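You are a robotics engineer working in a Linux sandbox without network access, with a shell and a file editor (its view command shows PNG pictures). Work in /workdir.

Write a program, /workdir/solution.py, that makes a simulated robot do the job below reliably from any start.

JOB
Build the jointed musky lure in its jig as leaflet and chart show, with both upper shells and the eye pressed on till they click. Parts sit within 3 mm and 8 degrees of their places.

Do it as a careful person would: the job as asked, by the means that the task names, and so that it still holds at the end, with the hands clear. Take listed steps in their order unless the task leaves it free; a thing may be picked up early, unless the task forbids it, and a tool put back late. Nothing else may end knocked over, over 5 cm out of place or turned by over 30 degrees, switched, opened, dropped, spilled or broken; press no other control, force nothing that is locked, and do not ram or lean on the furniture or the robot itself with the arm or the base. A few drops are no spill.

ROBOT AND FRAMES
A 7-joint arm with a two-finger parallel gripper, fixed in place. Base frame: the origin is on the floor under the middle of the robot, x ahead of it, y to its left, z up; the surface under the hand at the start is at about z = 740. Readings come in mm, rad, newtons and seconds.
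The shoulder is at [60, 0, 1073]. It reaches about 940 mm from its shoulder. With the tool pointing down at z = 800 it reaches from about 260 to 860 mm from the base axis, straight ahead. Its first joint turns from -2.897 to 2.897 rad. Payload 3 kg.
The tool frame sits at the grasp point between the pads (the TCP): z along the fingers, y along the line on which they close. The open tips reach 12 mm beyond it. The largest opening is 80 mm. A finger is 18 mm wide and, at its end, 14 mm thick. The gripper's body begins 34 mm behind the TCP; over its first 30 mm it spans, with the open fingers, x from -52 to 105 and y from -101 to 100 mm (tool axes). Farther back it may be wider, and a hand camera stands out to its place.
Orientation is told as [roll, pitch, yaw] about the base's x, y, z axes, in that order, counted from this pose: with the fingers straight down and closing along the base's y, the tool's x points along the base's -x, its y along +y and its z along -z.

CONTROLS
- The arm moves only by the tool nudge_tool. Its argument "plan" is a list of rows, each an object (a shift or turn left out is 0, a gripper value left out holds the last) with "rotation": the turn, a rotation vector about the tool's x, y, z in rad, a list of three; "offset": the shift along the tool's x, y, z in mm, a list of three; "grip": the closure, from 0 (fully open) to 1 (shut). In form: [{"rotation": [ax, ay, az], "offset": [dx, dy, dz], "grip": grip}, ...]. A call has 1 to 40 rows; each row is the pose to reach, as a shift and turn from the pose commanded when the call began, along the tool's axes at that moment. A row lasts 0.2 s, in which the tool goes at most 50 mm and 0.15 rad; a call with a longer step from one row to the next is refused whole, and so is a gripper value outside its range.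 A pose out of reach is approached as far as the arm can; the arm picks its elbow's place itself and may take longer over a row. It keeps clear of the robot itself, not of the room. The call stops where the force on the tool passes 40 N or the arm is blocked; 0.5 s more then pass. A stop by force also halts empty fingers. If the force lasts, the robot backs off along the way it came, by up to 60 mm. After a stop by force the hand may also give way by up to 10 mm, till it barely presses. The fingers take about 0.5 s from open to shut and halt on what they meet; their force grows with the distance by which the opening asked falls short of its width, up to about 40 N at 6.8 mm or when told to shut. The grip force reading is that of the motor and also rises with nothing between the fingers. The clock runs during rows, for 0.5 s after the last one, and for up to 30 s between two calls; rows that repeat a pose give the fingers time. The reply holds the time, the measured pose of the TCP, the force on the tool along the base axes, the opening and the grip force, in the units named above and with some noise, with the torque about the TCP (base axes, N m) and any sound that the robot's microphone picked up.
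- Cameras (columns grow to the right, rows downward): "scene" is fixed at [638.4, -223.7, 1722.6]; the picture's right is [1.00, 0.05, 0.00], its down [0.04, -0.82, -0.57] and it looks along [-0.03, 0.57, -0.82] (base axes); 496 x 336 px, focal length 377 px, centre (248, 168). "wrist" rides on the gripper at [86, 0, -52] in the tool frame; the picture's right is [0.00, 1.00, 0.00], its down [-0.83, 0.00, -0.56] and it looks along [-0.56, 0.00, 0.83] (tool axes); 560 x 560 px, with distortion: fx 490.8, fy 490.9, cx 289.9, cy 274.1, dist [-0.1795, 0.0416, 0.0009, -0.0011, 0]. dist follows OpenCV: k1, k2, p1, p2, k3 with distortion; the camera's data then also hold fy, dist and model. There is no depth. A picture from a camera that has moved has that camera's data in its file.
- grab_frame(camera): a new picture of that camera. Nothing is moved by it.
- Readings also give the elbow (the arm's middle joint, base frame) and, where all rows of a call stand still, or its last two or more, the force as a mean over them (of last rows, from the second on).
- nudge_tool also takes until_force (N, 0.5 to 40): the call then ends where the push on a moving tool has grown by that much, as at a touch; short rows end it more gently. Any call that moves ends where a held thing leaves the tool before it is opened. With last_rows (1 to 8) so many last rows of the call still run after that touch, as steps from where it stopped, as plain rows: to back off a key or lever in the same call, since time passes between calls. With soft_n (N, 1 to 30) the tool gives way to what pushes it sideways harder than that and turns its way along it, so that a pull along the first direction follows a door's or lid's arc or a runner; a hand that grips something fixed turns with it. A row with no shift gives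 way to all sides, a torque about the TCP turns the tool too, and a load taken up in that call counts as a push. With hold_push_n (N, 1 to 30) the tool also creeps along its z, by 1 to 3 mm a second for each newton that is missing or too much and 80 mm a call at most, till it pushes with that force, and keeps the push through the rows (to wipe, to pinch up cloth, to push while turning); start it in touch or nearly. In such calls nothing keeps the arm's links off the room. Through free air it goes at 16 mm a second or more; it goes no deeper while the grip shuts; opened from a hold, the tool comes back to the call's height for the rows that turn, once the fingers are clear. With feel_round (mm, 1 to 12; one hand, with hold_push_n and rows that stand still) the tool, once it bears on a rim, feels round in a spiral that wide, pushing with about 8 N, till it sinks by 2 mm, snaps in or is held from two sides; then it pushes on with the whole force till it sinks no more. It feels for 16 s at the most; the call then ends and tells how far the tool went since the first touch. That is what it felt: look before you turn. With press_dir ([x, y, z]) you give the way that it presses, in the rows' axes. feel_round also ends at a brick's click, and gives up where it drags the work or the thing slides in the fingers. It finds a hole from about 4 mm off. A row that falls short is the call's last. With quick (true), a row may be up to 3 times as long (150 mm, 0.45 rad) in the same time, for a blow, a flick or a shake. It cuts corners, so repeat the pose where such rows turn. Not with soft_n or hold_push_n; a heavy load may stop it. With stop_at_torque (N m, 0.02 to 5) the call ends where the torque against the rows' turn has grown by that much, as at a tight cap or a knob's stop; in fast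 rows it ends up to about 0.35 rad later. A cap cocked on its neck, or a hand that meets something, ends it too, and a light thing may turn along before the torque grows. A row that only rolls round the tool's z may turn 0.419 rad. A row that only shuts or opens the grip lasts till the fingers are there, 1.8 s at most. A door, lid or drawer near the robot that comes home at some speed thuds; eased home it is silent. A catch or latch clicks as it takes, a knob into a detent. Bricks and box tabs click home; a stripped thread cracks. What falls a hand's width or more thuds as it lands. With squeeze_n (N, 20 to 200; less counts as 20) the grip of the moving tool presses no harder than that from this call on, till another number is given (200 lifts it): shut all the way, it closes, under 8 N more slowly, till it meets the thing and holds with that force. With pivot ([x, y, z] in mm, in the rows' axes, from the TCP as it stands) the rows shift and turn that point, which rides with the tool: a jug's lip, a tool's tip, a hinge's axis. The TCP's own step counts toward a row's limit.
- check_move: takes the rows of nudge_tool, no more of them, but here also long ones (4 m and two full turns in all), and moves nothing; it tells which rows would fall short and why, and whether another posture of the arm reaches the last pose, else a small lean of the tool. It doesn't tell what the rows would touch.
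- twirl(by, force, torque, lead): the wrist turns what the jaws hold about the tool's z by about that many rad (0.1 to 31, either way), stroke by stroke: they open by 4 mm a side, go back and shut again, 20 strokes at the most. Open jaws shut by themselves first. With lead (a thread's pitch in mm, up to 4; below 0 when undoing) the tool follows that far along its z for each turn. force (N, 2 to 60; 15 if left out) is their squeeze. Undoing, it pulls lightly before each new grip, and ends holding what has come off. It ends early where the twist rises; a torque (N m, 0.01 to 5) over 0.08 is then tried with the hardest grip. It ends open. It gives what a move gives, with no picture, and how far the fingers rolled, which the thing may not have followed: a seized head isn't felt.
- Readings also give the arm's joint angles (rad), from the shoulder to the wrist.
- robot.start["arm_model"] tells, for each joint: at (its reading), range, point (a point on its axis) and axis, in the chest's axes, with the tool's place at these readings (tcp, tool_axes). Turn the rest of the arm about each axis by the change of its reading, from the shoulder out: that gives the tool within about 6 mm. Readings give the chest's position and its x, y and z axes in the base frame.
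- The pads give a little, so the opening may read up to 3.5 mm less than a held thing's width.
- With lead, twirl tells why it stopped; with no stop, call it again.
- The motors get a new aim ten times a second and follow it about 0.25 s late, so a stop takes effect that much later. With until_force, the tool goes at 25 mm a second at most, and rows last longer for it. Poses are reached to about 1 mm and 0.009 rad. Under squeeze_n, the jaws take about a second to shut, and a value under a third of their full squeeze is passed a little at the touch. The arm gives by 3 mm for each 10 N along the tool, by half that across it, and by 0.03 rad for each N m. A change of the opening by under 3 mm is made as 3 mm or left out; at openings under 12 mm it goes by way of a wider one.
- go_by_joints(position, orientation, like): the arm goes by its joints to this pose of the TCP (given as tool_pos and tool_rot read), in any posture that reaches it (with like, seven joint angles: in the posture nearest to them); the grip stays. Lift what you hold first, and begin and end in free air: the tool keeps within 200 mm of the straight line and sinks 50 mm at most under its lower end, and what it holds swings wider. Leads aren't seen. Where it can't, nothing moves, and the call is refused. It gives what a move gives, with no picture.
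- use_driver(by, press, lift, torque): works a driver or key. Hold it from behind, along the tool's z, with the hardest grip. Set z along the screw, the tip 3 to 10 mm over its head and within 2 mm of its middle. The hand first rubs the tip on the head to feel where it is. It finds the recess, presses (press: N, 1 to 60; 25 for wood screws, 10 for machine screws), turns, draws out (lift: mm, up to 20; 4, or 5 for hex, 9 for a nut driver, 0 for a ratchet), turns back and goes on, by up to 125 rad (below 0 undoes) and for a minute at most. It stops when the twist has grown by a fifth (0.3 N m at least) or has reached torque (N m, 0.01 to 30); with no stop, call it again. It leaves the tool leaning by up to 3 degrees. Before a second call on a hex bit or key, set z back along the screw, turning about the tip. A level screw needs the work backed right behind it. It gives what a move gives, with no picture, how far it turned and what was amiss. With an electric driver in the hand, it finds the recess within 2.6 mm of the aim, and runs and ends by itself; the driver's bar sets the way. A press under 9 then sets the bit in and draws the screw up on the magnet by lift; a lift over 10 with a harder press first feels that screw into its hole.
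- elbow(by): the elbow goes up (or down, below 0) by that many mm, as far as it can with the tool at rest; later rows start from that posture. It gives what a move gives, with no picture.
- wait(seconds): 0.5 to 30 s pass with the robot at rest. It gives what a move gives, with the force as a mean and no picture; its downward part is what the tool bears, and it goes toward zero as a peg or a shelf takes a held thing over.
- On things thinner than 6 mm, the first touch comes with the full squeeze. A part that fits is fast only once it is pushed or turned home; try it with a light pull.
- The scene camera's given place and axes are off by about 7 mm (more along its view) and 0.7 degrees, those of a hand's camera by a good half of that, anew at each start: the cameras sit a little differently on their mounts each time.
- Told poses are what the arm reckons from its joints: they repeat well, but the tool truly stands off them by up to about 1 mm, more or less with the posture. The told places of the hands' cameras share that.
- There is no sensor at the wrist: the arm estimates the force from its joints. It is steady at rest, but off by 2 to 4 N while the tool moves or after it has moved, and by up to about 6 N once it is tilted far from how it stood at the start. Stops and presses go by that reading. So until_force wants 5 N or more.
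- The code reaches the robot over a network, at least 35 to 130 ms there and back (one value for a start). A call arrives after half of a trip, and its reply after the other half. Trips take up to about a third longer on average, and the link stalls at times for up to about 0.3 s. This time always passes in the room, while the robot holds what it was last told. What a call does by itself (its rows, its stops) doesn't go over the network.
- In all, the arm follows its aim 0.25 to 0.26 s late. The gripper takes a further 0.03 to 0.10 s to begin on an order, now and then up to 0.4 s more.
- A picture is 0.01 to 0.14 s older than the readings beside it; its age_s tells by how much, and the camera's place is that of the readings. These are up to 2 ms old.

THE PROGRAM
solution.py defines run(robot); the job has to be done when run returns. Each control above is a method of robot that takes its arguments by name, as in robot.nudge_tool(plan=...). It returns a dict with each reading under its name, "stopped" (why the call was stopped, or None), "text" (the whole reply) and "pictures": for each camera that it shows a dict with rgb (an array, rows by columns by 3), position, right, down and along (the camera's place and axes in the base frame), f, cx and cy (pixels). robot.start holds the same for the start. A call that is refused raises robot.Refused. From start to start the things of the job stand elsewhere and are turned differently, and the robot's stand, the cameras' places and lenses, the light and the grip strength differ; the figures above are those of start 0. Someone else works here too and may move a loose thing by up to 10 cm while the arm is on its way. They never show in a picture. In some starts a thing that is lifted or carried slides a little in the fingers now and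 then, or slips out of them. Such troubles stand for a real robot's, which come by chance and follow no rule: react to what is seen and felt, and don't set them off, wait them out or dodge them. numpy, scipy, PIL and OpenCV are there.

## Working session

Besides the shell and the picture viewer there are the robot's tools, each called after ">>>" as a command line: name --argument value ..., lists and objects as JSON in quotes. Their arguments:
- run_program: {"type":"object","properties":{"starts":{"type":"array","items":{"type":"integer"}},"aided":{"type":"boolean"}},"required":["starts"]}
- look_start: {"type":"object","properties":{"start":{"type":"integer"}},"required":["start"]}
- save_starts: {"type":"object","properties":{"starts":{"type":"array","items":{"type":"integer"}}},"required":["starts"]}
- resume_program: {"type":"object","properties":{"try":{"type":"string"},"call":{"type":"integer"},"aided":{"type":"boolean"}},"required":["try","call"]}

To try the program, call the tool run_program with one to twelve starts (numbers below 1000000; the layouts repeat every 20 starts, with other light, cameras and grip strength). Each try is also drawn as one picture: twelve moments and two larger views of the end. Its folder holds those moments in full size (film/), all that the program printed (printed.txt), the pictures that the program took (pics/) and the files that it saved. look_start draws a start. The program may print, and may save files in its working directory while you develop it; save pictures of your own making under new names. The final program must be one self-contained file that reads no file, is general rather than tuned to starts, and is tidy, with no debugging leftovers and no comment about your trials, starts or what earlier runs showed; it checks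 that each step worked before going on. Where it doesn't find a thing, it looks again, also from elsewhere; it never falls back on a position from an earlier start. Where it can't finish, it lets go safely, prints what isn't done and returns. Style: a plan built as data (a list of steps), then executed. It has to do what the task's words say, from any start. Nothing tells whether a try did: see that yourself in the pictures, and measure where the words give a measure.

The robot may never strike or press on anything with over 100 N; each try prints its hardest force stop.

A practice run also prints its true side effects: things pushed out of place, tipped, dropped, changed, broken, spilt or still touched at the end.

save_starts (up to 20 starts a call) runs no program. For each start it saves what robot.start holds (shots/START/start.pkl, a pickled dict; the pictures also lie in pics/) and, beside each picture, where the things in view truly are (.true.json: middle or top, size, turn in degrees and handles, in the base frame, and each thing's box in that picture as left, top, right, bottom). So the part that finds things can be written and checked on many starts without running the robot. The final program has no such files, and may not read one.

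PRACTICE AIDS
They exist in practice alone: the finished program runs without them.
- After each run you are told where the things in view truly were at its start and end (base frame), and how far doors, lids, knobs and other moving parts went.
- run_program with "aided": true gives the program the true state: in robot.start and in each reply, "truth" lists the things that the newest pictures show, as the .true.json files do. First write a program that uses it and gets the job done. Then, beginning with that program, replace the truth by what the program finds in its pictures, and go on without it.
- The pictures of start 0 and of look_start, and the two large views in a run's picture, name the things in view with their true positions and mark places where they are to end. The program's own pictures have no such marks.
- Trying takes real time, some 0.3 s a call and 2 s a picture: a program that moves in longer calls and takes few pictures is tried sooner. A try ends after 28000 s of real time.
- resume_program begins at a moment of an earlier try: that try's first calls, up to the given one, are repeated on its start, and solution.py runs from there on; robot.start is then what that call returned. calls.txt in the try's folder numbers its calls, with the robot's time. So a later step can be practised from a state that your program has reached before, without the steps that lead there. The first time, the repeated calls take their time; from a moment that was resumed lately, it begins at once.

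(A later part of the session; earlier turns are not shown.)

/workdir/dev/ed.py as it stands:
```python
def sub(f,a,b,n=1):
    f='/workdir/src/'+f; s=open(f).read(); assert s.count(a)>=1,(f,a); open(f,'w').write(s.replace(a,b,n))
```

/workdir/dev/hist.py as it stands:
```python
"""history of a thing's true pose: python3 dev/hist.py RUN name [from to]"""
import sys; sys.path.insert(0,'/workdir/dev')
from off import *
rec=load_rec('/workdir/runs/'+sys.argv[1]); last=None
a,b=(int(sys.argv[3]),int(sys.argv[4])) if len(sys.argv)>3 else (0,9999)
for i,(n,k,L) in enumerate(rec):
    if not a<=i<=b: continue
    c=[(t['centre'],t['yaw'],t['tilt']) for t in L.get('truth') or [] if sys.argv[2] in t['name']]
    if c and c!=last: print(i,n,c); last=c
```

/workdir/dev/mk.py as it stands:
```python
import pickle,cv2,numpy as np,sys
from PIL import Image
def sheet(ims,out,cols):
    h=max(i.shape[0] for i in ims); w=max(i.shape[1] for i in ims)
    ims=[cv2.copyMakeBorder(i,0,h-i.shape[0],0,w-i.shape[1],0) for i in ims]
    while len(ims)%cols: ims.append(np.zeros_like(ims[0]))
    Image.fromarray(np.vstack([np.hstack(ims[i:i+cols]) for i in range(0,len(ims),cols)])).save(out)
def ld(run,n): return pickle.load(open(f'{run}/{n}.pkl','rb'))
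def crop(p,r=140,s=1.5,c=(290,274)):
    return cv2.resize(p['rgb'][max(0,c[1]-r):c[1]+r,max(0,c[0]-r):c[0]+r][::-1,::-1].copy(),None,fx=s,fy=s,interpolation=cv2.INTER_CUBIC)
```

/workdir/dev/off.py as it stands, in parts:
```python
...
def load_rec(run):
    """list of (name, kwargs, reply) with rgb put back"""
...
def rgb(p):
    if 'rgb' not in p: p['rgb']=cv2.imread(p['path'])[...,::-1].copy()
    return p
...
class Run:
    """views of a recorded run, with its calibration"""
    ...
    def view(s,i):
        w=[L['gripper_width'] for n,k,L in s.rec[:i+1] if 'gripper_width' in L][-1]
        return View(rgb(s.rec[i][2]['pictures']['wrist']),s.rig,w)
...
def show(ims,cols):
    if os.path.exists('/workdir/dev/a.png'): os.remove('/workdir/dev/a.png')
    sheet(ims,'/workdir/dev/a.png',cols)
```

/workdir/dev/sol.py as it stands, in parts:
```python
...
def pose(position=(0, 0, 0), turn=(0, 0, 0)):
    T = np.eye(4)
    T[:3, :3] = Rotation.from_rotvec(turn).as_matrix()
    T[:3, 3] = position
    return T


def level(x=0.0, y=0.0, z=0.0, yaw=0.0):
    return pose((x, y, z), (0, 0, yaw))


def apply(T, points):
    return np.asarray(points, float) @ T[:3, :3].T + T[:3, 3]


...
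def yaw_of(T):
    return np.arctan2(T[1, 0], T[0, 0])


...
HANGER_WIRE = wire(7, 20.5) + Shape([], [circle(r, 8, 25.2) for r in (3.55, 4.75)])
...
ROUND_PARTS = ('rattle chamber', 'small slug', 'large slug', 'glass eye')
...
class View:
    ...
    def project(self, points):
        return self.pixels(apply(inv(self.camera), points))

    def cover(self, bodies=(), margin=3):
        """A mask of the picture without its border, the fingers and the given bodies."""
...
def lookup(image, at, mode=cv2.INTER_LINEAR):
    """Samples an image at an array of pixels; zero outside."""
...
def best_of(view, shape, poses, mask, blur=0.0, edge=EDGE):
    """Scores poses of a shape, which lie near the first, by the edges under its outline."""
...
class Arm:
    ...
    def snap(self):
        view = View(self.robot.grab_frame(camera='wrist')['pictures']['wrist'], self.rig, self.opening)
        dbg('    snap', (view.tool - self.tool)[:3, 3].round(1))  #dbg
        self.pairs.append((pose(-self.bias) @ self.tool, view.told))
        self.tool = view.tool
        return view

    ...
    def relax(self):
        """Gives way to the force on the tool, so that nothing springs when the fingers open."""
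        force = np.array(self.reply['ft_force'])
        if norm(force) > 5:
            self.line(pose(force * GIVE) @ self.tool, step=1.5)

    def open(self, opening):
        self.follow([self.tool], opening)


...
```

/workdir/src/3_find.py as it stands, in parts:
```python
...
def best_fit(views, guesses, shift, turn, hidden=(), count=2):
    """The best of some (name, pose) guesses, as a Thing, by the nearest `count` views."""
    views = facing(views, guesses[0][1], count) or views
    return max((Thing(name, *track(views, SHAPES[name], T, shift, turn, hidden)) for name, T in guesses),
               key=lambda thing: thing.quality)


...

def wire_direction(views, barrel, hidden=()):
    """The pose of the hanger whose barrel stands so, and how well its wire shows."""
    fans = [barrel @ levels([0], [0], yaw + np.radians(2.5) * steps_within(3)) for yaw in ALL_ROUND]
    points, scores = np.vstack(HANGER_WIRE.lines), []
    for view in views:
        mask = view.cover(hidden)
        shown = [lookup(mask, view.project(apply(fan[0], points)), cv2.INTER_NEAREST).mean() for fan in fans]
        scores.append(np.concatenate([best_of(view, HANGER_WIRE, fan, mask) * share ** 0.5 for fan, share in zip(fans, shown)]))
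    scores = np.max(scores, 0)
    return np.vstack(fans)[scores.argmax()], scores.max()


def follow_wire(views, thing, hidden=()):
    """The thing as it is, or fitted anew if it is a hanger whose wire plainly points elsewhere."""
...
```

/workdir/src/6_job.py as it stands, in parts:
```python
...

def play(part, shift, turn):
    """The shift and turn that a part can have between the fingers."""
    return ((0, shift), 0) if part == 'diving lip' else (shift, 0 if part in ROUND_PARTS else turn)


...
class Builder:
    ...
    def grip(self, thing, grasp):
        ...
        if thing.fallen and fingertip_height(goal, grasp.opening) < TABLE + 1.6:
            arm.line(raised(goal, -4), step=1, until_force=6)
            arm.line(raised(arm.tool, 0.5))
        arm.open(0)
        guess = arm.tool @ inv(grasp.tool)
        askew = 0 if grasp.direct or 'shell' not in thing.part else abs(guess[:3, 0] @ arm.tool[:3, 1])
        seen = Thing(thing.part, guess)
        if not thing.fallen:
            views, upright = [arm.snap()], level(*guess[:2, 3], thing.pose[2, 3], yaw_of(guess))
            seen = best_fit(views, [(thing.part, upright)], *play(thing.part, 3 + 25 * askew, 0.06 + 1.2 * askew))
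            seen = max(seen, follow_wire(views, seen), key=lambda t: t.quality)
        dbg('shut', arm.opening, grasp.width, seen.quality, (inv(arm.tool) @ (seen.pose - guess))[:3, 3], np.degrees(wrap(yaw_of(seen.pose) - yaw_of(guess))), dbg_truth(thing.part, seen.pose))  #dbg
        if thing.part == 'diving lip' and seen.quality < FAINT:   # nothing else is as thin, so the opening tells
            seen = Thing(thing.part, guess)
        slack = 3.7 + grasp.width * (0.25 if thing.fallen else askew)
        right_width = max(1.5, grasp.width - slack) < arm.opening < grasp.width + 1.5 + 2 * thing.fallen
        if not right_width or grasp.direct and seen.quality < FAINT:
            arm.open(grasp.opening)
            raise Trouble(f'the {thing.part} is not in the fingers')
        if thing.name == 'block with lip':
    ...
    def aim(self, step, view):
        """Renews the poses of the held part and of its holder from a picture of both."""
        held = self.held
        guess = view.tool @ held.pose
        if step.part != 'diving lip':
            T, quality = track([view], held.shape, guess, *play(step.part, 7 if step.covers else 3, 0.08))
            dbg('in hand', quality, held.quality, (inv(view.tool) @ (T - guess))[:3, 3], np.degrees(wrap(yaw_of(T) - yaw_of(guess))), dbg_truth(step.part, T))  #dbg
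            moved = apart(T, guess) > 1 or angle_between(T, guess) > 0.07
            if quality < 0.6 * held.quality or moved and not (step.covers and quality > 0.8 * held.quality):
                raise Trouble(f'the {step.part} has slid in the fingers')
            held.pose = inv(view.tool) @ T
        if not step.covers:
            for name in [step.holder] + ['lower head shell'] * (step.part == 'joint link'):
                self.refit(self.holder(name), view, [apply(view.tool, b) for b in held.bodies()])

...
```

View /workdir/dev/a.png

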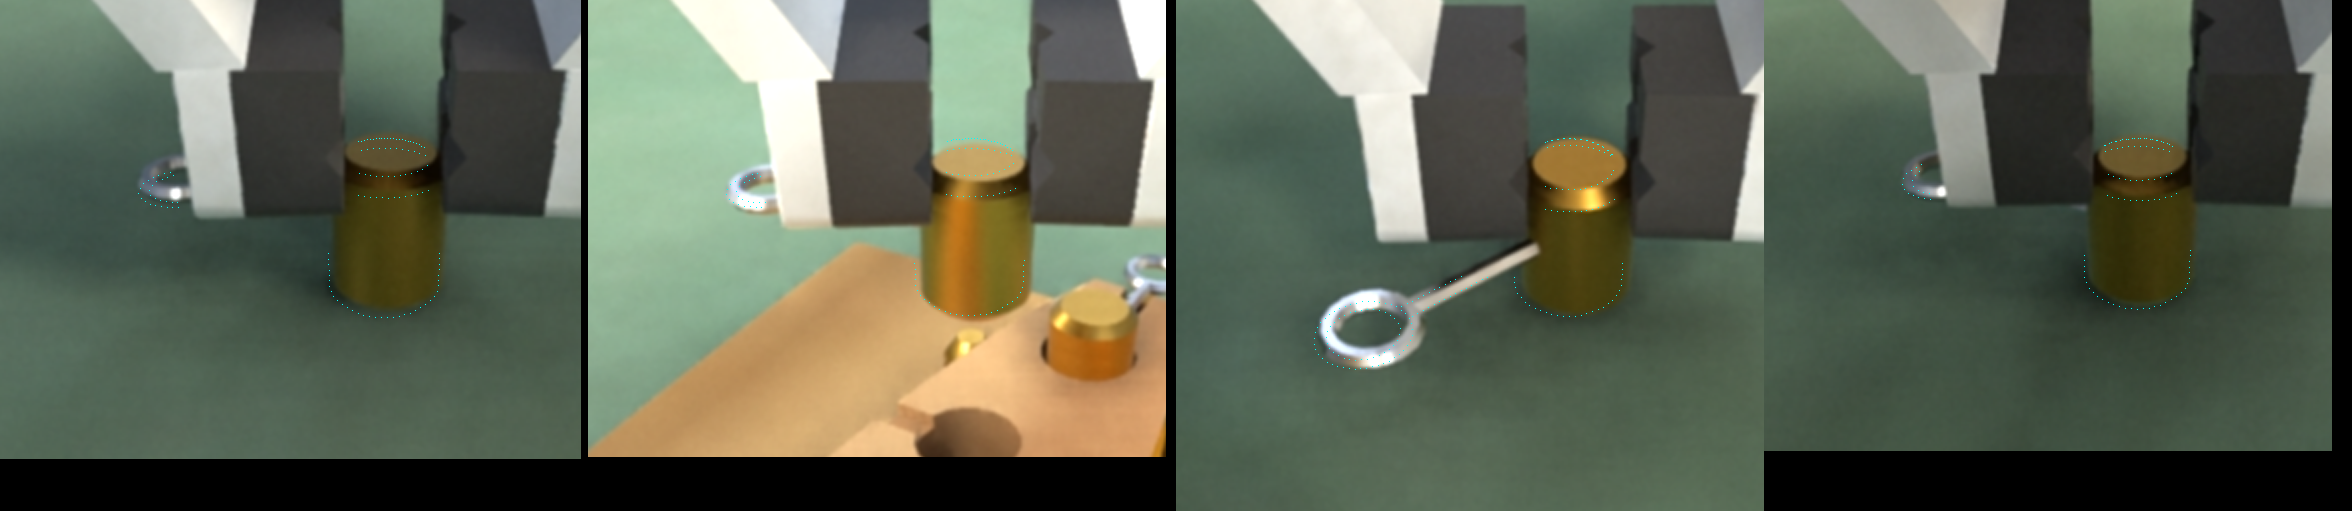

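```bash
cd /workdir/dev; python3 - <<'EOF'
from ed import sub
sub('6_job.py','''def play(part, shift, turn):
    """The shift and turn that a part can have between the fingers."""
    return ((0, shift), 0) if part == 'diving lip' else (shift, 0 if part in ROUND_PARTS else turn)
''','''def play(part, T, view, shift, turn):
    """The shift and turn that a part can have between the fingers, as far as the picture can show them."""
    if part == 'diving lip':
        return (0, shift), 0
    hidden_ring = part == 'wire hanger' and wire_shown(view, T, view.cover()) < 0.65
    return shift, 0 if part in ROUND_PARTS or hidden_ring else turn
''')
sub('6_job.py','''            views, upright = [arm.snap()], level(*guess[:2, 3], thing.pose[2, 3], yaw_of(guess))
            seen = best_fit(views, [(thing.part, upright)], *play(thing.part, 3 + 25 * askew, 0.06 + 1.2 * askew))
            seen = max(seen, follow_wire(views, seen), key=lambda t: t.quality)
''','''            view, T = arm.snap(), level(*guess[:2, 3], thing.pose[2, 3], yaw_of(guess))
            seen = best_fit([view], [(thing.part, T)], *play(thing.part, T, view, 3 + 25 * askew, 0.06 + 1.2 * askew))
            seen = max(seen, follow_wire([view], seen), key=lambda t: t.quality)
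''')
sub('6_job.py','*play(step.part, 7 if','*play(step.part, guess, view, 7 if')
sub('3_find.py','''def wire_direction(views, barrel, hidden=()):''','''def wire_shown(view, T, mask):
    """The share of a hanger's wire and ring that a picture's mask leaves open."""
    return lookup(mask, view.project(apply(T, np.vstack(HANGER_WIRE.lines))), cv2.INTER_NEAREST).mean()


def wire_direction(views, barrel, hidden=()):''')
sub('3_find.py','''    points, scores = np.vstack(HANGER_WIRE.lines), []
''','''    scores = []
''')
sub('3_find.py','''        shown = [lookup(mask, view.project(apply(fan[0], points)), cv2.INTER_NEAREST).mean() for fan in fans]
        scores.append(np.concatenate([best_of(view, HANGER_WIRE, fan, mask) * share ** 0.5 for fan, share in zip(fans, shown)]))
''','''        scores.append(np.concatenate([best_of(view, HANGER_WIRE, fan, mask) * wire_shown(view, fan[0], mask) ** 0.5
                                      for fan in fans]))
''')
EOF
cd ..; ./build.sh dev/dbg.py; python3 -c "import solution"; diff -r dev/src_028 src | grep -c '^[<>]'; cat dev/exp4.py | head -30
```

```text
54


# ---- development only: lets go of the part in mid-carry now and then
SLIP = 0.22
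_travel = Builder.travel
_rng = [None]
def _slipping_travel(b, goal, opening=None):
    if _rng[0] is None and b.built: _rng[0] = np.random.default_rng(int(abs(b.built[0].pose[0, 3]) * 1000))
    arm = b.arm
    if not b.held or _rng[0].random() > SLIP * (2 if b.held.name == 'diving lip' else 1) or not getattr(b, 'setting', False):
        return _travel(b, goal, opening)
    def follow(poses, opening=None, **options):
        k = int(_rng[0].integers(1, max(2, len(poses) - 4)))
        plan = [{'offset': T[:3, 3].tolist(), 'rotation': Rotation.from_matrix(T[:3, :3]).as_rotvec().tolist()} for T in inv(arm.tool) @ np.array(poses[:k + 3][:40])]
        plan[min(k, len(plan) - 1)]['grip'] = float(np.clip(1 - (b.width + 10) / 80, 0, 1))
        arm.take(arm.robot.nudge_tool(plan=plan)); del arm.follow
        dbg('INJECTED slip', b.held.name, arm.tool[:3, 3])
        arm.line(raised(arm.tool, 30)); arm.open(0)
        raise Trouble('the part has slipped from the fingers')
    arm.follow = follow
    _travel(b, goal, opening)
Builder.travel = _slipping_travel
_set_in = Builder.set_in
def _flag_set_in(b, step):
    b.setting = True
    try: _set_in(b, step)
    finally: b.setting = False
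Builder.set_in = _flag_set_in
```

>>> run_program --starts '[87,89,93,94,95,96,98,99]' --aided true

```text
start 87: the program ran to its end; ended at 451 s after 269 calls; force stops 0; side effects: none; picture: runs/029_start87/film.png
truly, at the start (base frame, mm): lower head shell middle [186.0, 701.0, 749.0], turned -45.0 degrees; lower tail shell middle [87.0, 664.0, 749.0], turned -25.0 degrees; wire hanger middle [342.0, 702.0, 748.0], turned -112.0 degrees; joint link middle [458.0, 647.0, 748.0], turned 82.0 degrees; large ballast slug middle [357.0, 450.0, 748.0], turned -21.0 degrees; small ballast slug middle [633.0, 355.0, 748.0], turned -178.0 degrees; rattle chamber middle [689.0, 329.0, 748.0], turned -34.0 degrees; diving lip middle [589.0, 572.0, 763.0], turned -61.0 degrees; upper head shell middle [490.0, 266.0, 751.0], turned 127.0 degrees; upper tail shell middle [758.0, 227.0, 749.0], turned 113.0 degrees; glass eye middle [525.0, 591.0, 745.0], turned -79.0 degrees
truly, at the end (base frame, mm): lower head shell middle [497.0, 458.0, 761.0], turned -45.0 degrees; lower tail shell middle [390.0, 565.0, 761.0], turned -45.0 degrees; wire hanger middle [556.0, 400.0, 769.0], turned -45.0 degrees; wire hanger middle [356.0, 598.0, 769.0], turned 136.0 degrees; wire hanger middle [371.0, 561.0, 769.0], turned -134.0 degrees; wire hanger middle [493.0, 431.0, 769.0], turned -135.0 degrees; joint link middle [432.0, 525.0, 769.0], turned -45.0 degrees; diving lip middle [506.0, 402.0, 770.0], turned -45.0 degrees; upper head shell middle [497.0, 458.0, 781.0], turned -45.0 degrees; upper tail shell middle [390.0, 565.0, 779.0], turned -45.0 degrees; glass eye middle [534.0, 422.0, 793.0], turned 162.0 degrees; slotted block middle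 [584.0, 570.0, 747.0], turned -61.0 degrees; lure chart middle [831.0, 566.0, 873.0], turned -40.0 degrees; leaflet middle [503.0, 895.0, 873.0], turned -51.0 degrees
Trying again: the joint link is not in the fingers.
The lure is built.

start 89: the program ran to its end; ended at 427 s after 257 calls; force stops 0; side effects: none; picture: runs/029_start89/film.png
truly, at the start (base frame, mm): lower head shell middle [207.0, 690.0, 749.0], turned -53.0 degrees; lower tail shell middle [99.0, 568.0, 749.0], turned 71.0 degrees; wire hanger middle [401.0, 678.0, 748.0], turned -135.0 degrees; wire hanger middle [522.0, 633.0, 748.0], turned -112.0 degrees; joint link middle [356.0, 404.0, 748.0], turned 41.0 degrees; large ballast slug middle [570.0, 568.0, 748.0], turned -88.0 degrees; small ballast slug middle [752.0, 389.0, 748.0], turned -120.0 degrees; rattle chamber middle [551.0, 492.0, 748.0], turned -166.0 degrees; diving lip middle [644.0, 422.0, 763.0], turned -13.0 degrees; upper head shell middle [511.0, 145.0, 751.0], turned 109.0 degrees; upper tail shell middle [773.0, 158.0, 749.0], turned 20.0 degrees; glass eye middle [712.0, 376.0, 745.0], turned 179.0 degrees
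truly, at the end (base frame, mm): lower head shell middle [498.0, 457.0, 761.0], turned -45.0 degrees; lower tail shell middle [390.0, 564.0, 761.0], turned -45.0 degrees; wire hanger middle [370.0, 560.0, 769.0], turned -135.0 degrees; wire hanger middle [355.0, 598.0, 769.0], turned 136.0 degrees; wire hanger middle [557.0, 399.0, 769.0], turned -44.0 degrees; wire hanger middle [493.0, 430.0, 769.0], turned -134.0 degrees; joint link middle [431.0, 523.0, 769.0], turned -44.0 degrees; diving lip middle [507.0, 401.0, 770.0], turned -45.0 degrees; upper head shell middle [498.0, 457.0, 781.0], turned -45.0 degrees; upper tail shell middle [390.0, 564.0, 779.0], turned -45.0 degrees; glass eye middle [535.0, 421.0, 793.0], turned -163.0 degrees; slotted block middle [643.0, 417.0, 747.0], turned -13.0 degrees; leaflet middle [540.0, 886.0, 873.0], turned -33.0 degrees; lure chart middle [860.0, 561.0, 873.0], turned -46.0 degrees
Trying again: the upper tail shell is not where it was.
The lure is built.

start 93: the program ran to its end; ended at 564 s after 347 calls; force stops 1, the hardest at 43 N; side effects: none; picture: runs/029_start93/film.png
truly, at the start (base frame, mm): lower head shell middle [392.0, 248.0, 749.0], turned -168.0 degrees; lower tail shell middle [344.0, 684.0, 749.0], turned 140.0 degrees; wire hanger middle [561.0, 528.0, 748.0], turned 2.0 degrees; joint link middle [561.0, 599.0, 748.0], turned 135.0 degrees; large ballast slug middle [694.0, 215.0, 748.0], turned 74.0 degrees; small ballast slug middle [842.0, 60.0, 748.0], turned 30.0 degrees; rattle chamber middle [570.0, 267.0, 748.0], turned 127.0 degrees; diving lip middle [745.0, 427.0, 763.0], turned -8.0 degrees; upper head shell middle [661.0, 58.0, 751.0], turned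 141.0 degrees; upper tail shell middle [750.0, 129.0, 749.0], turned 43.0 degrees; glass eye middle [582.0, 209.0, 745.0], turned -134.0 degrees
truly, at the end (base frame, mm): lower head shell middle [604.0, 352.0, 761.0], turned -45.0 degrees; lower tail shell middle [497.0, 458.0, 761.0], turned -45.0 degrees; wire hanger middle [478.0, 453.0, 769.0], turned -132.0 degrees; wire hanger middle [462.0, 491.0, 769.0], turned 136.0 degrees; wire hanger middle [662.0, 294.0, 769.0], turned -44.0 degrees; wire hanger middle [600.0, 324.0, 769.0], turned -132.0 degrees; joint link middle [538.0, 418.0, 769.0], turned 135.0 degrees; diving lip middle [612.0, 295.0, 770.0], turned -44.0 degrees; upper head shell middle [604.0, 352.0, 781.0], turned -45.0 degrees; upper tail shell middle [497.0, 458.0, 779.0], turned -44.0 degrees; glass eye middle [641.0, 315.0, 793.0], turned -120.0 degrees; slotted block middle [745.0, 422.0, 747.0], turned -7.0 degrees; leaflet middle [596.0, 781.0, 873.0], turned -43.0 degrees; lure chart middle [970.0, 446.0, 873.0], turned -37.0 degrees
Trying again: the lower head shell has slid in the fingers.
Trying again: the part has slipped from the fingers.
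Trying again: the joint link is not in the fingers.
Trying again: the part has slipped from the fingers.
The lure is built.

start 94: the program ran to its end; ended at 564 s after 319 calls; force stops 0; side effects: none; picture: runs/029_start94/film.png
truly, at the start (base frame, mm): lower head shell middle [268.0, 620.0, 749.0], turned -44.0 degrees; lower tail shell middle [331.0, 807.0, 749.0], turned -90.0 degrees; wire hanger middle [260.0, 453.0, 748.0], turned -72.0 degrees; wire hanger middle [512.0, 615.0, 748.0], turned -76.0 degrees; wire hanger middle [257.0, 746.0, 748.0], turned -169.0 degrees; wire hanger middle [385.0, 632.0, 748.0], turned 48.0 degrees; joint link middle [365.0, 311.0, 748.0], turned 29.0 degrees; large ballast slug middle [444.0, 255.0, 748.0], turned -152.0 degrees; small ballast slug middle [710.0, 229.0, 748.0], turned 81.0 degrees; rattle chamber middle [661.0, 165.0, 748.0], turned -142.0 degrees; diving lip middle [658.0, 441.0, 763.0], turned -29.0 degrees; upper head shell middle [507.0, 148.0, 751.0], turned 162.0 degrees; upper tail shell middle [843.0, 147.0, 749.0], turned -81.0 degrees; glass eye middle [671.0, 27.0, 745.0], turned 138.0 degrees
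truly, at the end (base frame, mm): lower head shell middle [568.0, 388.0, 761.0], turned -45.0 degrees; lower tail shell middle [461.0, 494.0, 761.0], turned -45.0 degrees; wire hanger middle [426.0, 527.0, 769.0], turned 136.0 degrees; wire hanger middle [563.0, 360.0, 769.0], turned -136.0 degrees; wire hanger middle [441.0, 489.0, 769.0], turned -134.0 degrees; wire hanger middle [626.0, 329.0, 769.0], turned -45.0 degrees; joint link middle [502.0, 454.0, 769.0], turned -46.0 degrees; diving lip middle [578.0, 332.0, 770.0], turned -45.0 degrees; upper head shell middle [568.0, 388.0, 781.0], turned -45.0 degrees; upper tail shell middle [461.0, 494.0, 779.0], turned -45.0 degrees; glass eye middle [604.0, 351.0, 793.0], turned 169.0 degrees; slotted block middle [655.0, 436.0, 747.0], turned -29.0 degrees; lure chart middle [902.0, 491.0, 873.0], turned -41.0 degrees; leaflet middle [583.0, 837.0, 873.0], turned -52.0 degrees
Trying again: the wire hanger has slid in the fingers.
Trying again: the wire hanger is not where it was.
The lure is built.

start 95: the program ran to its end; ended at 411 s after 256 calls; force stops 0; side effects: none; picture: runs/029_start95/film.png
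truly, at the start (base frame, mm): lower head shell middle [354.0, 372.0, 749.0], turned -23.0 degrees; lower tail shell middle [249.0, 699.0, 749.0], turned 30.0 degrees; wire hanger middle [618.0, 481.0, 748.0], turned -83.0 degrees; joint link middle [489.0, 649.0, 748.0], turned 47.0 degrees; large ballast slug middle [512.0, 233.0, 748.0], turned 75.0 degrees; small ballast slug middle [710.0, 352.0, 748.0], turned -139.0 degrees; rattle chamber middle [487.0, 313.0, 748.0], turned 126.0 degrees; diving lip middle [679.0, 442.0, 763.0], turned -72.0 degrees; upper head shell middle [592.0, 118.0, 751.0], turned -135.0 degrees; upper tail shell middle [776.0, 183.0, 749.0], turned 35.0 degrees; glass eye middle [713.0, 248.0, 745.0], turned -175.0 degrees
truly, at the end (base frame, mm): lower head shell middle [568.0, 388.0, 761.0], turned -45.0 degrees; lower tail shell middle [462.0, 494.0, 761.0], turned -45.0 degrees; wire hanger middle [564.0, 360.0, 769.0], turned -133.0 degrees; wire hanger middle [442.0, 489.0, 769.0], turned -135.0 degrees; wire hanger middle [428.0, 527.0, 769.0], turned 136.0 degrees; wire hanger middle [627.0, 330.0, 769.0], turned -44.0 degrees; joint link middle [502.0, 453.0, 769.0], turned -47.0 degrees; diving lip middle [578.0, 332.0, 770.0], turned -44.0 degrees; upper head shell middle [568.0, 388.0, 782.0], turned -44.0 degrees; upper tail shell middle [462.0, 494.0, 779.0], turned -45.0 degrees; glass eye middle [606.0, 352.0, 795.0], turned -175.0 degrees; slotted block middle [674.0, 440.0, 747.0], turned -72.0 degrees; leaflet middle [619.0, 825.0, 873.0], turned -34.0 degrees; lure chart middle [939.0, 459.0, 873.0], turned -56.0 degrees
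Trying again: the upper tail shell is not where it was.
The lure is built.

start 96: the program ran to its end; ended at 440 s after 280 calls; force stops 2, the hardest at 41 N; side effects: none; picture: runs/029_start96/film.png
truly, at the start (base frame, mm): lower head shell middle [243.0, 474.0, 749.0], turned -19.0 degrees; lower tail shell middle [244.0, 745.0, 749.0], turned -126.0 degrees; joint link middle [586.0, 477.0, 748.0], turned 144.0 degrees; large ballast slug middle [638.0, 498.0, 748.0], turned 116.0 degrees; small ballast slug middle [930.0, 153.0, 748.0], turned -10.0 degrees; rattle chamber middle [724.0, 223.0, 748.0], turned -6.0 degrees; diving lip middle [682.0, 430.0, 763.0], turned -63.0 degrees; upper head shell middle [629.0, 132.0, 751.0], turned 179.0 degrees; upper tail shell middle [826.0, 184.0, 749.0], turned 12.0 degrees; glass eye middle [752.0, -13.0, 745.0], turned 160.0 degrees; slotted block middle [678.0, 427.0, 747.0], turned -63.0 degrees
truly, at the end (base frame, mm): lower head shell middle [604.0, 352.0, 761.0], turned -45.0 degrees; lower tail shell middle [497.0, 458.0, 761.0], turned -44.0 degrees; wire hanger middle [599.0, 323.0, 769.0], turned -134.0 degrees; wire hanger middle [662.0, 293.0, 769.0], turned -45.0 degrees; wire hanger middle [477.0, 454.0, 769.0], turned -134.0 degrees; wire hanger middle [462.0, 491.0, 769.0], turned 136.0 degrees; joint link middle [537.0, 418.0, 769.0], turned 134.0 degrees; diving lip middle [612.0, 296.0, 770.0], turned -46.0 degrees; upper head shell middle [604.0, 352.0, 781.0], turned -45.0 degrees; upper tail shell middle [497.0, 458.0, 779.0], turned -45.0 degrees; glass eye middle [641.0, 315.0, 793.0], turned -172.0 degrees; slotted block middle [677.0, 429.0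, 747.0], turned -63.0 degrees; leaflet middle [626.0, 802.0, 873.0], turned -48.0 degrees
Trying again: the lower head shell is not where it was.
The lure is built.

start 98: the program ran to its end; ended at 484 s after 297 calls; force stops 0; side effects: none; picture: runs/029_start98/film.png
truly, at the start (base frame, mm): lower head shell middle [112.0, 501.0, 749.0], turned -105.0 degrees; lower tail shell middle [314.0, 692.0, 749.0], turned 121.0 degrees; wire hanger middle [567.0, 463.0, 748.0], turned 131.0 degrees; joint link middle [394.0, 391.0, 748.0], turned -123.0 degrees; large ballast slug middle [490.0, 322.0, 748.0], turned 60.0 degrees; small ballast slug middle [557.0, 291.0, 748.0], turned 44.0 degrees; rattle chamber middle [592.0, 500.0, 748.0], turned -67.0 degrees; diving lip middle [661.0, 457.0, 763.0], turned -54.0 degrees; upper head shell middle [694.0, 209.0, 751.0], turned -43.0 degrees; upper tail shell middle [737.0, 317.0, 749.0], turned -86.0 degrees; glass eye middle [611.0, 117.0, 745.0], turned -160.0 degrees
truly, at the end (base frame, mm): lower head shell middle [533.0, 423.0, 761.0], turned -45.0 degrees; lower tail shell middle [426.0, 529.0, 761.0], turned -45.0 degrees; wire hanger middle [528.0, 395.0, 769.0], turned -134.0 degrees; wire hanger middle [591.0, 366.0, 769.0], turned -43.0 degrees; wire hanger middle [391.0, 562.0, 769.0], turned 136.0 degrees; wire hanger middle [407.0, 524.0, 769.0], turned -131.0 degrees; joint link middle [467.0, 489.0, 769.0], turned 134.0 degrees; diving lip middle [543.0, 367.0, 770.0], turned -45.0 degrees; upper head shell middle [532.0, 423.0, 781.0], turned -44.0 degrees; upper tail shell middle [426.0, 529.0, 779.0], turned -45.0 degrees; glass eye middle [570.0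, 387.0, 793.0], turned -146.0 degrees; slotted block middle [657.0, 454.0, 747.0], turned -54.0 degrees; leaflet middle [503.0, 872.0, 873.0], turned -44.0 degrees
Trying again: the lower tail shell is not where it was.
Trying again: the glass eye has slid in the fingers.
The lure is built.

start 99: the program ran to its end; ended at 469 s after 288 calls; force stops 0; side effects: none; picture: runs/029_start99/film.png
truly, at the start (base frame, mm): lower head shell middle [197.0, 537.0, 749.0], turned 47.0 degrees; lower tail shell middle [362.0, 721.0, 749.0], turned 43.0 degrees; wire hanger middle [119.0, 815.0, 748.0], turned -97.0 degrees; wire hanger middle [286.0, 808.0, 748.0], turned 5.0 degrees; wire hanger middle [199.0, 689.0, 748.0], turned 153.0 degrees; joint link middle [380.0, 426.0, 748.0], turned -111.0 degrees; large ballast slug middle [837.0, 109.0, 748.0], turned 12.0 degrees; small ballast slug middle [735.0, 271.0, 748.0], turned 11.0 degrees; rattle chamber middle [501.0, 661.0, 748.0], turned -3.0 degrees; diving lip middle [650.0, 453.0, 763.0], turned -53.0 degrees; upper head shell middle [576.0, 177.0, 751.0], turned 145.0 degrees; upper tail shell middle [776.0, 359.0, 749.0], turned 128.0 degrees; glass eye middle [710.0, 411.0, 745.0], turned 134.0 degrees; slotted block middle [646.0, 449.0, 747.0], turned -53.0 degrees
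truly, at the end (base frame, mm): lower head shell middle [533.0, 422.0, 761.0], turned -45.0 degrees; lower tail shell middle [425.0, 530.0, 761.0], turned -45.0 degrees; wire hanger middle [528.0, 395.0, 769.0], turned -137.0 degrees; wire hanger middle [592.0, 364.0, 769.0], turned -43.0 degrees; wire hanger middle [391.0, 562.0, 769.0], turned 136.0 degrees; wire hanger middle [405.0, 526.0, 769.0], turned -136.0 degrees; joint link middle [467.0, 489.0, 769.0], turned 134.0 degrees; diving lip middle [542.0, 366.0, 770.0], turned -44.0 degrees; upper head shell middle [533.0, 422.0, 781.0], turned -45.0 degrees; upper tail shell middle [425.0, 530.0, 779.0], turned -45.0 degrees; glass eye middle [570.0, 386.0, 793.0], turned 119.0 degrees; slotted block middle [646.0, 449.0, 747.0], turned -53.0 degrees; leaflet middle [550.0, 866.0, 873.0], turned -41.0 degrees; lure chart middle [901.0, 519.0, 873.0], turned -30.0 degrees
The lure is built.
```

```bash
cd /workdir; awk '/===== upper head/{p=1} p' runs/029_start95/log.txt | sed 's/  */ /g; s/the commanded pose.*//; s/the force on the tool//' | cut -c1-170 | sed -n '14,62p'; python3 dev/hist.py 029_start95 'upper head shell' 222 260 | cut -c1-150 | tail -14
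```

```text
[217 348s] mv [599.2 126.1 809.8] err [0.9 0.4 0.3] F [2.7, -0.5, -0.5] w 76.0 q 0.01 -0.53
[218 348s] snap [-0.3 -0.2 0. ]
[218 348s] look upper head shell 0.82 moved [-0.72 -0.39] 0.03 | true [-1.5 0.2] dz 0.0 dyaw -0 tilt 0
[219 350s] mv [597.7 125.1 787. ] err [ 0.1 -0.2 0.5] F [0.2, -1.2, 0.7] w 76.0 q 0.02 -0.54
[220 352s] mv [597.8 125.2 754.4] err [ 0.2 -0.1 -0.1] F [0.7, -0.4, -0.3] w 76.0 q 0.02 -0.54
[221 353s] mv [597.8 125.4 754.6] err [0. 0.2 0.2] F [0.5, 0.5, 0.4] w 53.0 q 0.01 -0.53
[222 353s] snap [-0.2 -0.1 -0.2]
[222 353s] shut 53.0 53.98 0.72 [0.15 0.15 0.11] -0.27 | true [-1.5 0.3] dz 0.0 dyaw -1 tilt 0
[223 355s] mv [597.9 125.3 773.7] err [ 0.3 -0. -0.7] F [-0.9, 0.1, 0.0] w 53.0 q 0.01 -0.53
[224 359s] mv [559.2 393. 814.2] err [-1. -0.1 1.8] F [1.3, -0.3, -0.1] w 53.0 q 0.38 -1.46
[225 359s] snap [-0.1 -0.2 0.2]
[225 359s] in hand 0.7 0.72 [ 0.04 -0.27 0. ] -0.36 | true [-0.6 -0.1] dz 0.8 dyaw -0 tilt 0
[226 361s] mv [560.3 392.8 796. ] err [ 0.3 -0.1 -0.4] F [1.9, -1.5, -1.0] w 53.0 q 0.36 -1.46
[227 364s] mv [560.8 393.3 785.2] err [0.8 0.4 8.8] F [1.1, 0.7, 0.2] w 53.0 q 0.35 -1.45 heard: snap stopped in row 11:  changed by as much as was asked; 
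[227 364s] proud 0.76 [0.29 0.87]
[228 364s] mv [560. 393.1 784.4] err [-0.8 -0.2 -0.8] F [-0.1, -0.2, 0.1] w 60.8 q 0.35 -1.45
[229 366s] mv [559.2 393.1 840.5] err [-0.4 -0.5 1.1] F [-0.2, -1.0, -0.4] w 60.8 q 0.4 -1.48
[230 366s] snap [ 0.2 -0.1 -0.3]
[230 366s] check upper head shell 0.63 [ 0.35 -0.23] -0.06 | true [-0.5 -0.4] dz 0.0 dyaw -1 tilt 1
[231 368s] mv [578.8 329.5 846.3] err [ 0.3 0.2 -0.7] F [-0.9, -1.0, 1.5] w 80.0 q 0.41 -1.62
[232 368s] snap [-0.3 -0. 0.1]
[232 368s] refit upper head shell 0.73 [-0.46 0.21] 0.26 | true [-0.9 -0.2] dz 0.0 dyaw -0 tilt 1
[232 368s] lip out 0.7 [-0.4 0.01] 0.38 | true [ 0.2 -0.8] dz 0.0 dyaw 0 tilt 0
[232 368s] ===== glass eye
[232 368s] choose glass eye [712.05 248.09] cost 0.04 direct True open 30.84 [ 0. 0. 54.17]
[233 372s] mv [711.7 248.5 809.6] err [-0.3 0.4 -0.4] F [-0.3, -2.0, -0.8] w 36.7 q 0.15 -0.86
[234 372s] snap [-0.1 0.1 0. ]
[234 372s] look glass eye 0.99 moved [-0.21 -0.18] -0.0 | true [-1.2 -0.1] dz 0.0 dyaw 175 tilt 0
[235 373s] mv [711.9 247.5 786.6] err [ 0.1 -0.4 -0.4] F [-0.2, -0.7, -0.2] w 30.4 q 0.15 -0.86
[236 375s] mv [711.7 247.9 755.2] err [-0.1 -0. 0.2] F [0.1, 0.3, 1.4] w 30.4 q 0.14 -0.84
[237 376s] mv [711.6 247.9 755.2] err [-0.1 0. 0. ] F [0.0, 0.3, 1.5] w 13.7 q 0.14 -0.84
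[238 376s] snap [-0.2 -0.1 -0.1]
[238 376s] shut 13.7 14.84 0.98 [0.46 0.18 0.18] 0.0 | true [-0.7 -0.5] dz 0.0 dyaw 175 tilt 0
[239 377s] mv [711.6 247.9 775.4] err [0.2 0.1 0.3] F [0.3, 0.2, -0.4] w 13.7 q 0.15 -0.84
[240 380s] mv [604.7 349.7 827.6] err [ 0.3 -0.1 0.3] F [0.3, -0.2, -0.6] w 13.7 q 0.19 -0.64
[241 380s] snap [-0.3 -0.1 -0.1]
[241 380s] in hand 0.96 0.98 [-0. -0.01 -0. ] 0.0 | true [-0.7 -0.8] dz 0.4 dyaw 175 tilt 0
[241 380s] refit upper head shell 0.76 [0.35 0.31] -0.34 | true [-0.6 0.1] dz 0.0 dyaw -1 tilt 1
[242 382s] mv [605.4 350.1 811.1] err [ 0.9 0.2 -0.2] F [1.5, -0.5, 2.0] w 13.7 q 0.18 -0.63
[243 384s] mv [604.7 350.4 804.2] err [0.2 0.5 8.9] F [-1.1, -0.4, 2.6] w 13.7 q 0.18 -0.62 heard: snap, pop stopped in row 9:  changed by as much as was asked; 
[243 384s] proud 0.85 [-0.22 0.47]
[244 385s] mv [604. 349.9 803.5] err [-0.7 -0.5 -0.7] F [0.2, 0.0, -1.0] w 21.4 q 0.18 -0.62
[245 387s] mv [602.7 349.7 858.4] err [-0.8 0.1 -0.1] F [1.1, -0.2, -1.7] w 21.4 q 0.2 -0.63
[246 387s] snap [ 0.2 -0. -0.1]
[246 387s] refit upper head shell 0.45 [0.63 1.45] -0.63 | true [0.1 0.6] dz -1.0 dyaw -1 tilt 0
[246 387s] check glass eye 0.92 [-0.44 0.89] -0.0 | true [-1. 0.6] dz -0.8 dyaw 175 tilt 0
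[247 390s] mv [579.1 329.2 847.2] err [ 0.6 -0.1 0.2] F [1.6, 1.6, -1.0] w 80.0 q 0.41 -1.63
[248 390s] snap [-0.1 -0.1 0.2]
[248 390s] refit upper head shell 0.81 [-0.96 -0.03] 1.43 | true [-0.9 0.6] dz -1.0 dyaw 0 tilt 0
222 grab_frame [([592.0, 118.0, 751.0], -135.0, 0)]
223 nudge_tool [([592.0, 118.0, 770.0], -135.0, 0)]
224 nudge_tool [([567.0, 386.0, 811.0], -45.0, 0)]
226 nudge_tool [([568.0, 386.0, 793.0], -44.0, 0)]
227 nudge_tool [([568.0, 387.0, 782.0], -44.0, 0)]
228 nudge_tool [([568.0, 386.0, 782.0], -44.0, 1)]
243 nudge_tool [([568.0, 387.0, 782.0], -44.0, 0)]
251 nudge_tool [([568.0, 388.0, 782.0], -44.0, 0)]
```

```bash
cd /workdir; grep -ho "heard: [a-z, ]*" runs/*/log.txt | sed 's/ stopped.*//' | sort | uniq -c; grep -n "pop" runs/*/log.txt | sed 's/  */ /g; s/the commanded pose.*//; s/the force on the tool//' | cut -c1-200; grep -n "clicks" -B3 -A3 src/4_arm.py | sed -n 1,40p; cd dev; python3 - <<'EOF'
from off import *
rec=load_rec('/workdir/runs/029_start95')
for i in (209,210,211,212,213,227,228,229,230,243,244,245,246):
    n,k,L=rec[i]
    print(i,L.get('heard'),[(t['name'][:10],t.get('middle'),{a:b for a,b in t.items() if 'tilt' in a or 'tip' in a}) for t in L.get('truth',[]) if 'head' in t['name'] or 'eye' in t['name']] if i>213 else '')
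print(rec[243][2]['text'][:700])
EOF
```

```text
    191 heard: snap
      1 heard: snap, pop
runs/029_start95/log.txt:393:[243 384s] mv [604.7 350.4 804.2] err [0.2 0.5 8.9] F [-1.1, -0.4, 2.6] w 13.7 q 0.18 -0.62 heard: snap, pop stopped in row 9:  changed by as much as was asked; 
63-        self.robot, self.rig = robot, Rig()
64-        self.bias = np.zeros(3)
65-        self.pairs = []
66:        self.clicks = 0
67-        self.take(robot.start)
68-        self.rig.told = inv(self.tool) @ told_camera(robot.start['pictures']['wrist'])
69-
--
71-        roll, pitch, yaw = reply['tool_rot']
72-        self.reply, self.opening = reply, reply['gripper_width']
73-        self.tool = tool_pose(reply['tool_pos'] + self.bias, yaw, pitch, roll)
74:        self.clicks += any(word in str(reply.get('heard', '')) for word in ('snap', 'click'))
75-
76-    @property
77-    def down(self):
209 snap 
210 None 
211 None 
212 None 
213 None 
227 snap [('lower head', None, {'tilt': 0}), ('upper head', None, {'tilt': 0}), ('glass eye', None, {'tilt': 0})]
228 None [('lower head', None, {'tilt': 1}), ('upper head', None, {'tilt': 1}), ('glass eye', None, {'tilt': 0})]
229 None [('lower head', None, {'tilt': 1}), ('upper head', None, {'tilt': 1}), ('glass eye', None, {'tilt': 0})]
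230 None [('lower head', None, {'tilt': 1}), ('upper head', None, {'tilt': 1}), ('glass eye', None, {'tilt': 0})]
243 snap, pop [('lower head', None, {'tilt': 0}), ('upper head', None, {'tilt': 0}), ('glass eye', None, {'tilt': 0})]
244 None [('lower head', None, {'tilt': 0}), ('upper head', None, {'tilt': 0}), ('glass eye', None, {'tilt': 0})]
245 None [('lower head', None, {'tilt': 0}), ('upper head', None, {'tilt': 0}), ('glass eye', None, {'tilt': 0})]
246 None [('lower head', None, {'tilt': 0}), ('upper head', None, {'tilt': 0}), ('glass eye', None, {'tilt': 0})]
clock: 384.4
tool_pos: [605.2, 349.4, 804.6]
tool_rot: [-0.007, -0.007, 1.307]
ft_force: [-1.1, -0.4, 2.6]
moment: [0.0, -0.02, 0.14]
gripper_width: 13.7
grip_force: 37.4
joint angles: [0.4, 0.682, 0.18, 1.824, -0.188, 0.642, -0.618]
elbow: [295.9, 116.0, 1267.0]
joints allow a turn about the tool's z of: [3.316, -3.491]
chest position: [-0.0, 0.0, 1073.0]
chest axes: [[1.0, 0.0, 0.0001], [0.0, 1.0, 0.0], [-0.0001, 0.0, 1.0]]
heard: snap, pop
stopped in row 9: the force on the tool changed by as much as was asked; the commanded pose now lies on the row's line, as far along as the tool got
```

```bash
cd /workdir; for n in 'lower head shell' 'upper tail shell' 'lower tail shell' 'glass eye' 'diving lip'; do echo $n; python3 dev/hist.py 029_start95 "$n" 200 260 | cut -c1-110 | tail -6; done; grep -h "heard" runs/029_start95/log.txt | cut -c1-130; cd dev; python3 - <<'EOF'
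from off import *
import glob
r=Run('029_start95'); ims=[]
for i in (230,232,241,246,248,256):
    while 'wrist' not in r.rec[i][2].get('pictures',{}): i-=1
    im=r.rec[i][2]['pictures']['wrist']; im=rgb(im)['rgb']
    ims.append(cv2.resize(im[60:500,60:500],(330,330),interpolation=cv2.INTER_AREA))
show(ims,3)
EOF
```

```text
lower head shell
200 grab_frame [([568.0, 386.0, 761.0], -44.0, 0)]
209 nudge_tool [([568.0, 386.0, 761.0], -45.0, 0)]
228 nudge_tool [([568.0, 386.0, 762.0], -45.0, 1)]
243 nudge_tool [([568.0, 387.0, 761.0], -45.0, 0)]
251 nudge_tool [([568.0, 388.0, 761.0], -45.0, 0)]
upper tail shell
205 nudge_tool [([820.0, 147.0, 769.0], 40.0, 0)]
206 nudge_tool [([460.0, 492.0, 808.0], -44.0, 0)]
208 nudge_tool [([461.0, 494.0, 791.0], -45.0, 0)]
209 nudge_tool [([462.0, 494.0, 779.0], -44.0, 0)]
227 nudge_tool [([462.0, 494.0, 779.0], -44.0, 1)]
228 nudge_tool [([462.0, 494.0, 779.0], -45.0, 0)]
lower tail shell
200 grab_frame [([461.0, 493.0, 761.0], -44.0, 0)]
209 nudge_tool [([462.0, 494.0, 761.0], -45.0, 0)]
227 nudge_tool [([462.0, 494.0, 761.0], -45.0, 1)]
228 nudge_tool [([462.0, 494.0, 761.0], -45.0, 0)]
glass eye
239 nudge_tool [([712.0, 249.0, 766.0], -175.0, 0)]
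240 nudge_tool [([605.0, 350.0, 818.0], -174.0, 0)]
242 nudge_tool [([606.0, 351.0, 801.0], -175.0, 0)]
243 nudge_tool [([606.0, 351.0, 794.0], -175.0, 0)]
244 nudge_tool [([606.0, 351.0, 795.0], -175.0, 0)]
251 nudge_tool [([606.0, 352.0, 795.0], -175.0, 0)]
diving lip
200 grab_frame [([578.0, 330.0, 770.0], -43.0, 4)]
227 nudge_tool [([578.0, 331.0, 770.0], -44.0, 0)]
228 nudge_tool [([577.0, 331.0, 770.0], -44.0, 0)]
251 nudge_tool [([578.0, 332.0, 770.0], -44.0, 0)]
[209 333s]     mv [466.6 489.  784.8] err [0.1 0.7 8.1] F [-1.0, -0.5, 2.6] w 37.4 q -0.12 1.57 heard: snap stopped in row 11: the
[227 364s]     mv [560.8 393.3 785.2] err [0.8 0.4 8.8] F [1.1, 0.7, 0.2] w 53.0 q 0.35 -1.45 heard: snap stopped in row 11: the f
[243 384s]     mv [604.7 350.4 804.2] err [0.2 0.5 8.9] F [-1.1, -0.4, 2.6] w 13.7 q 0.18 -0.62 heard: snap, pop stopped in row 9:
```

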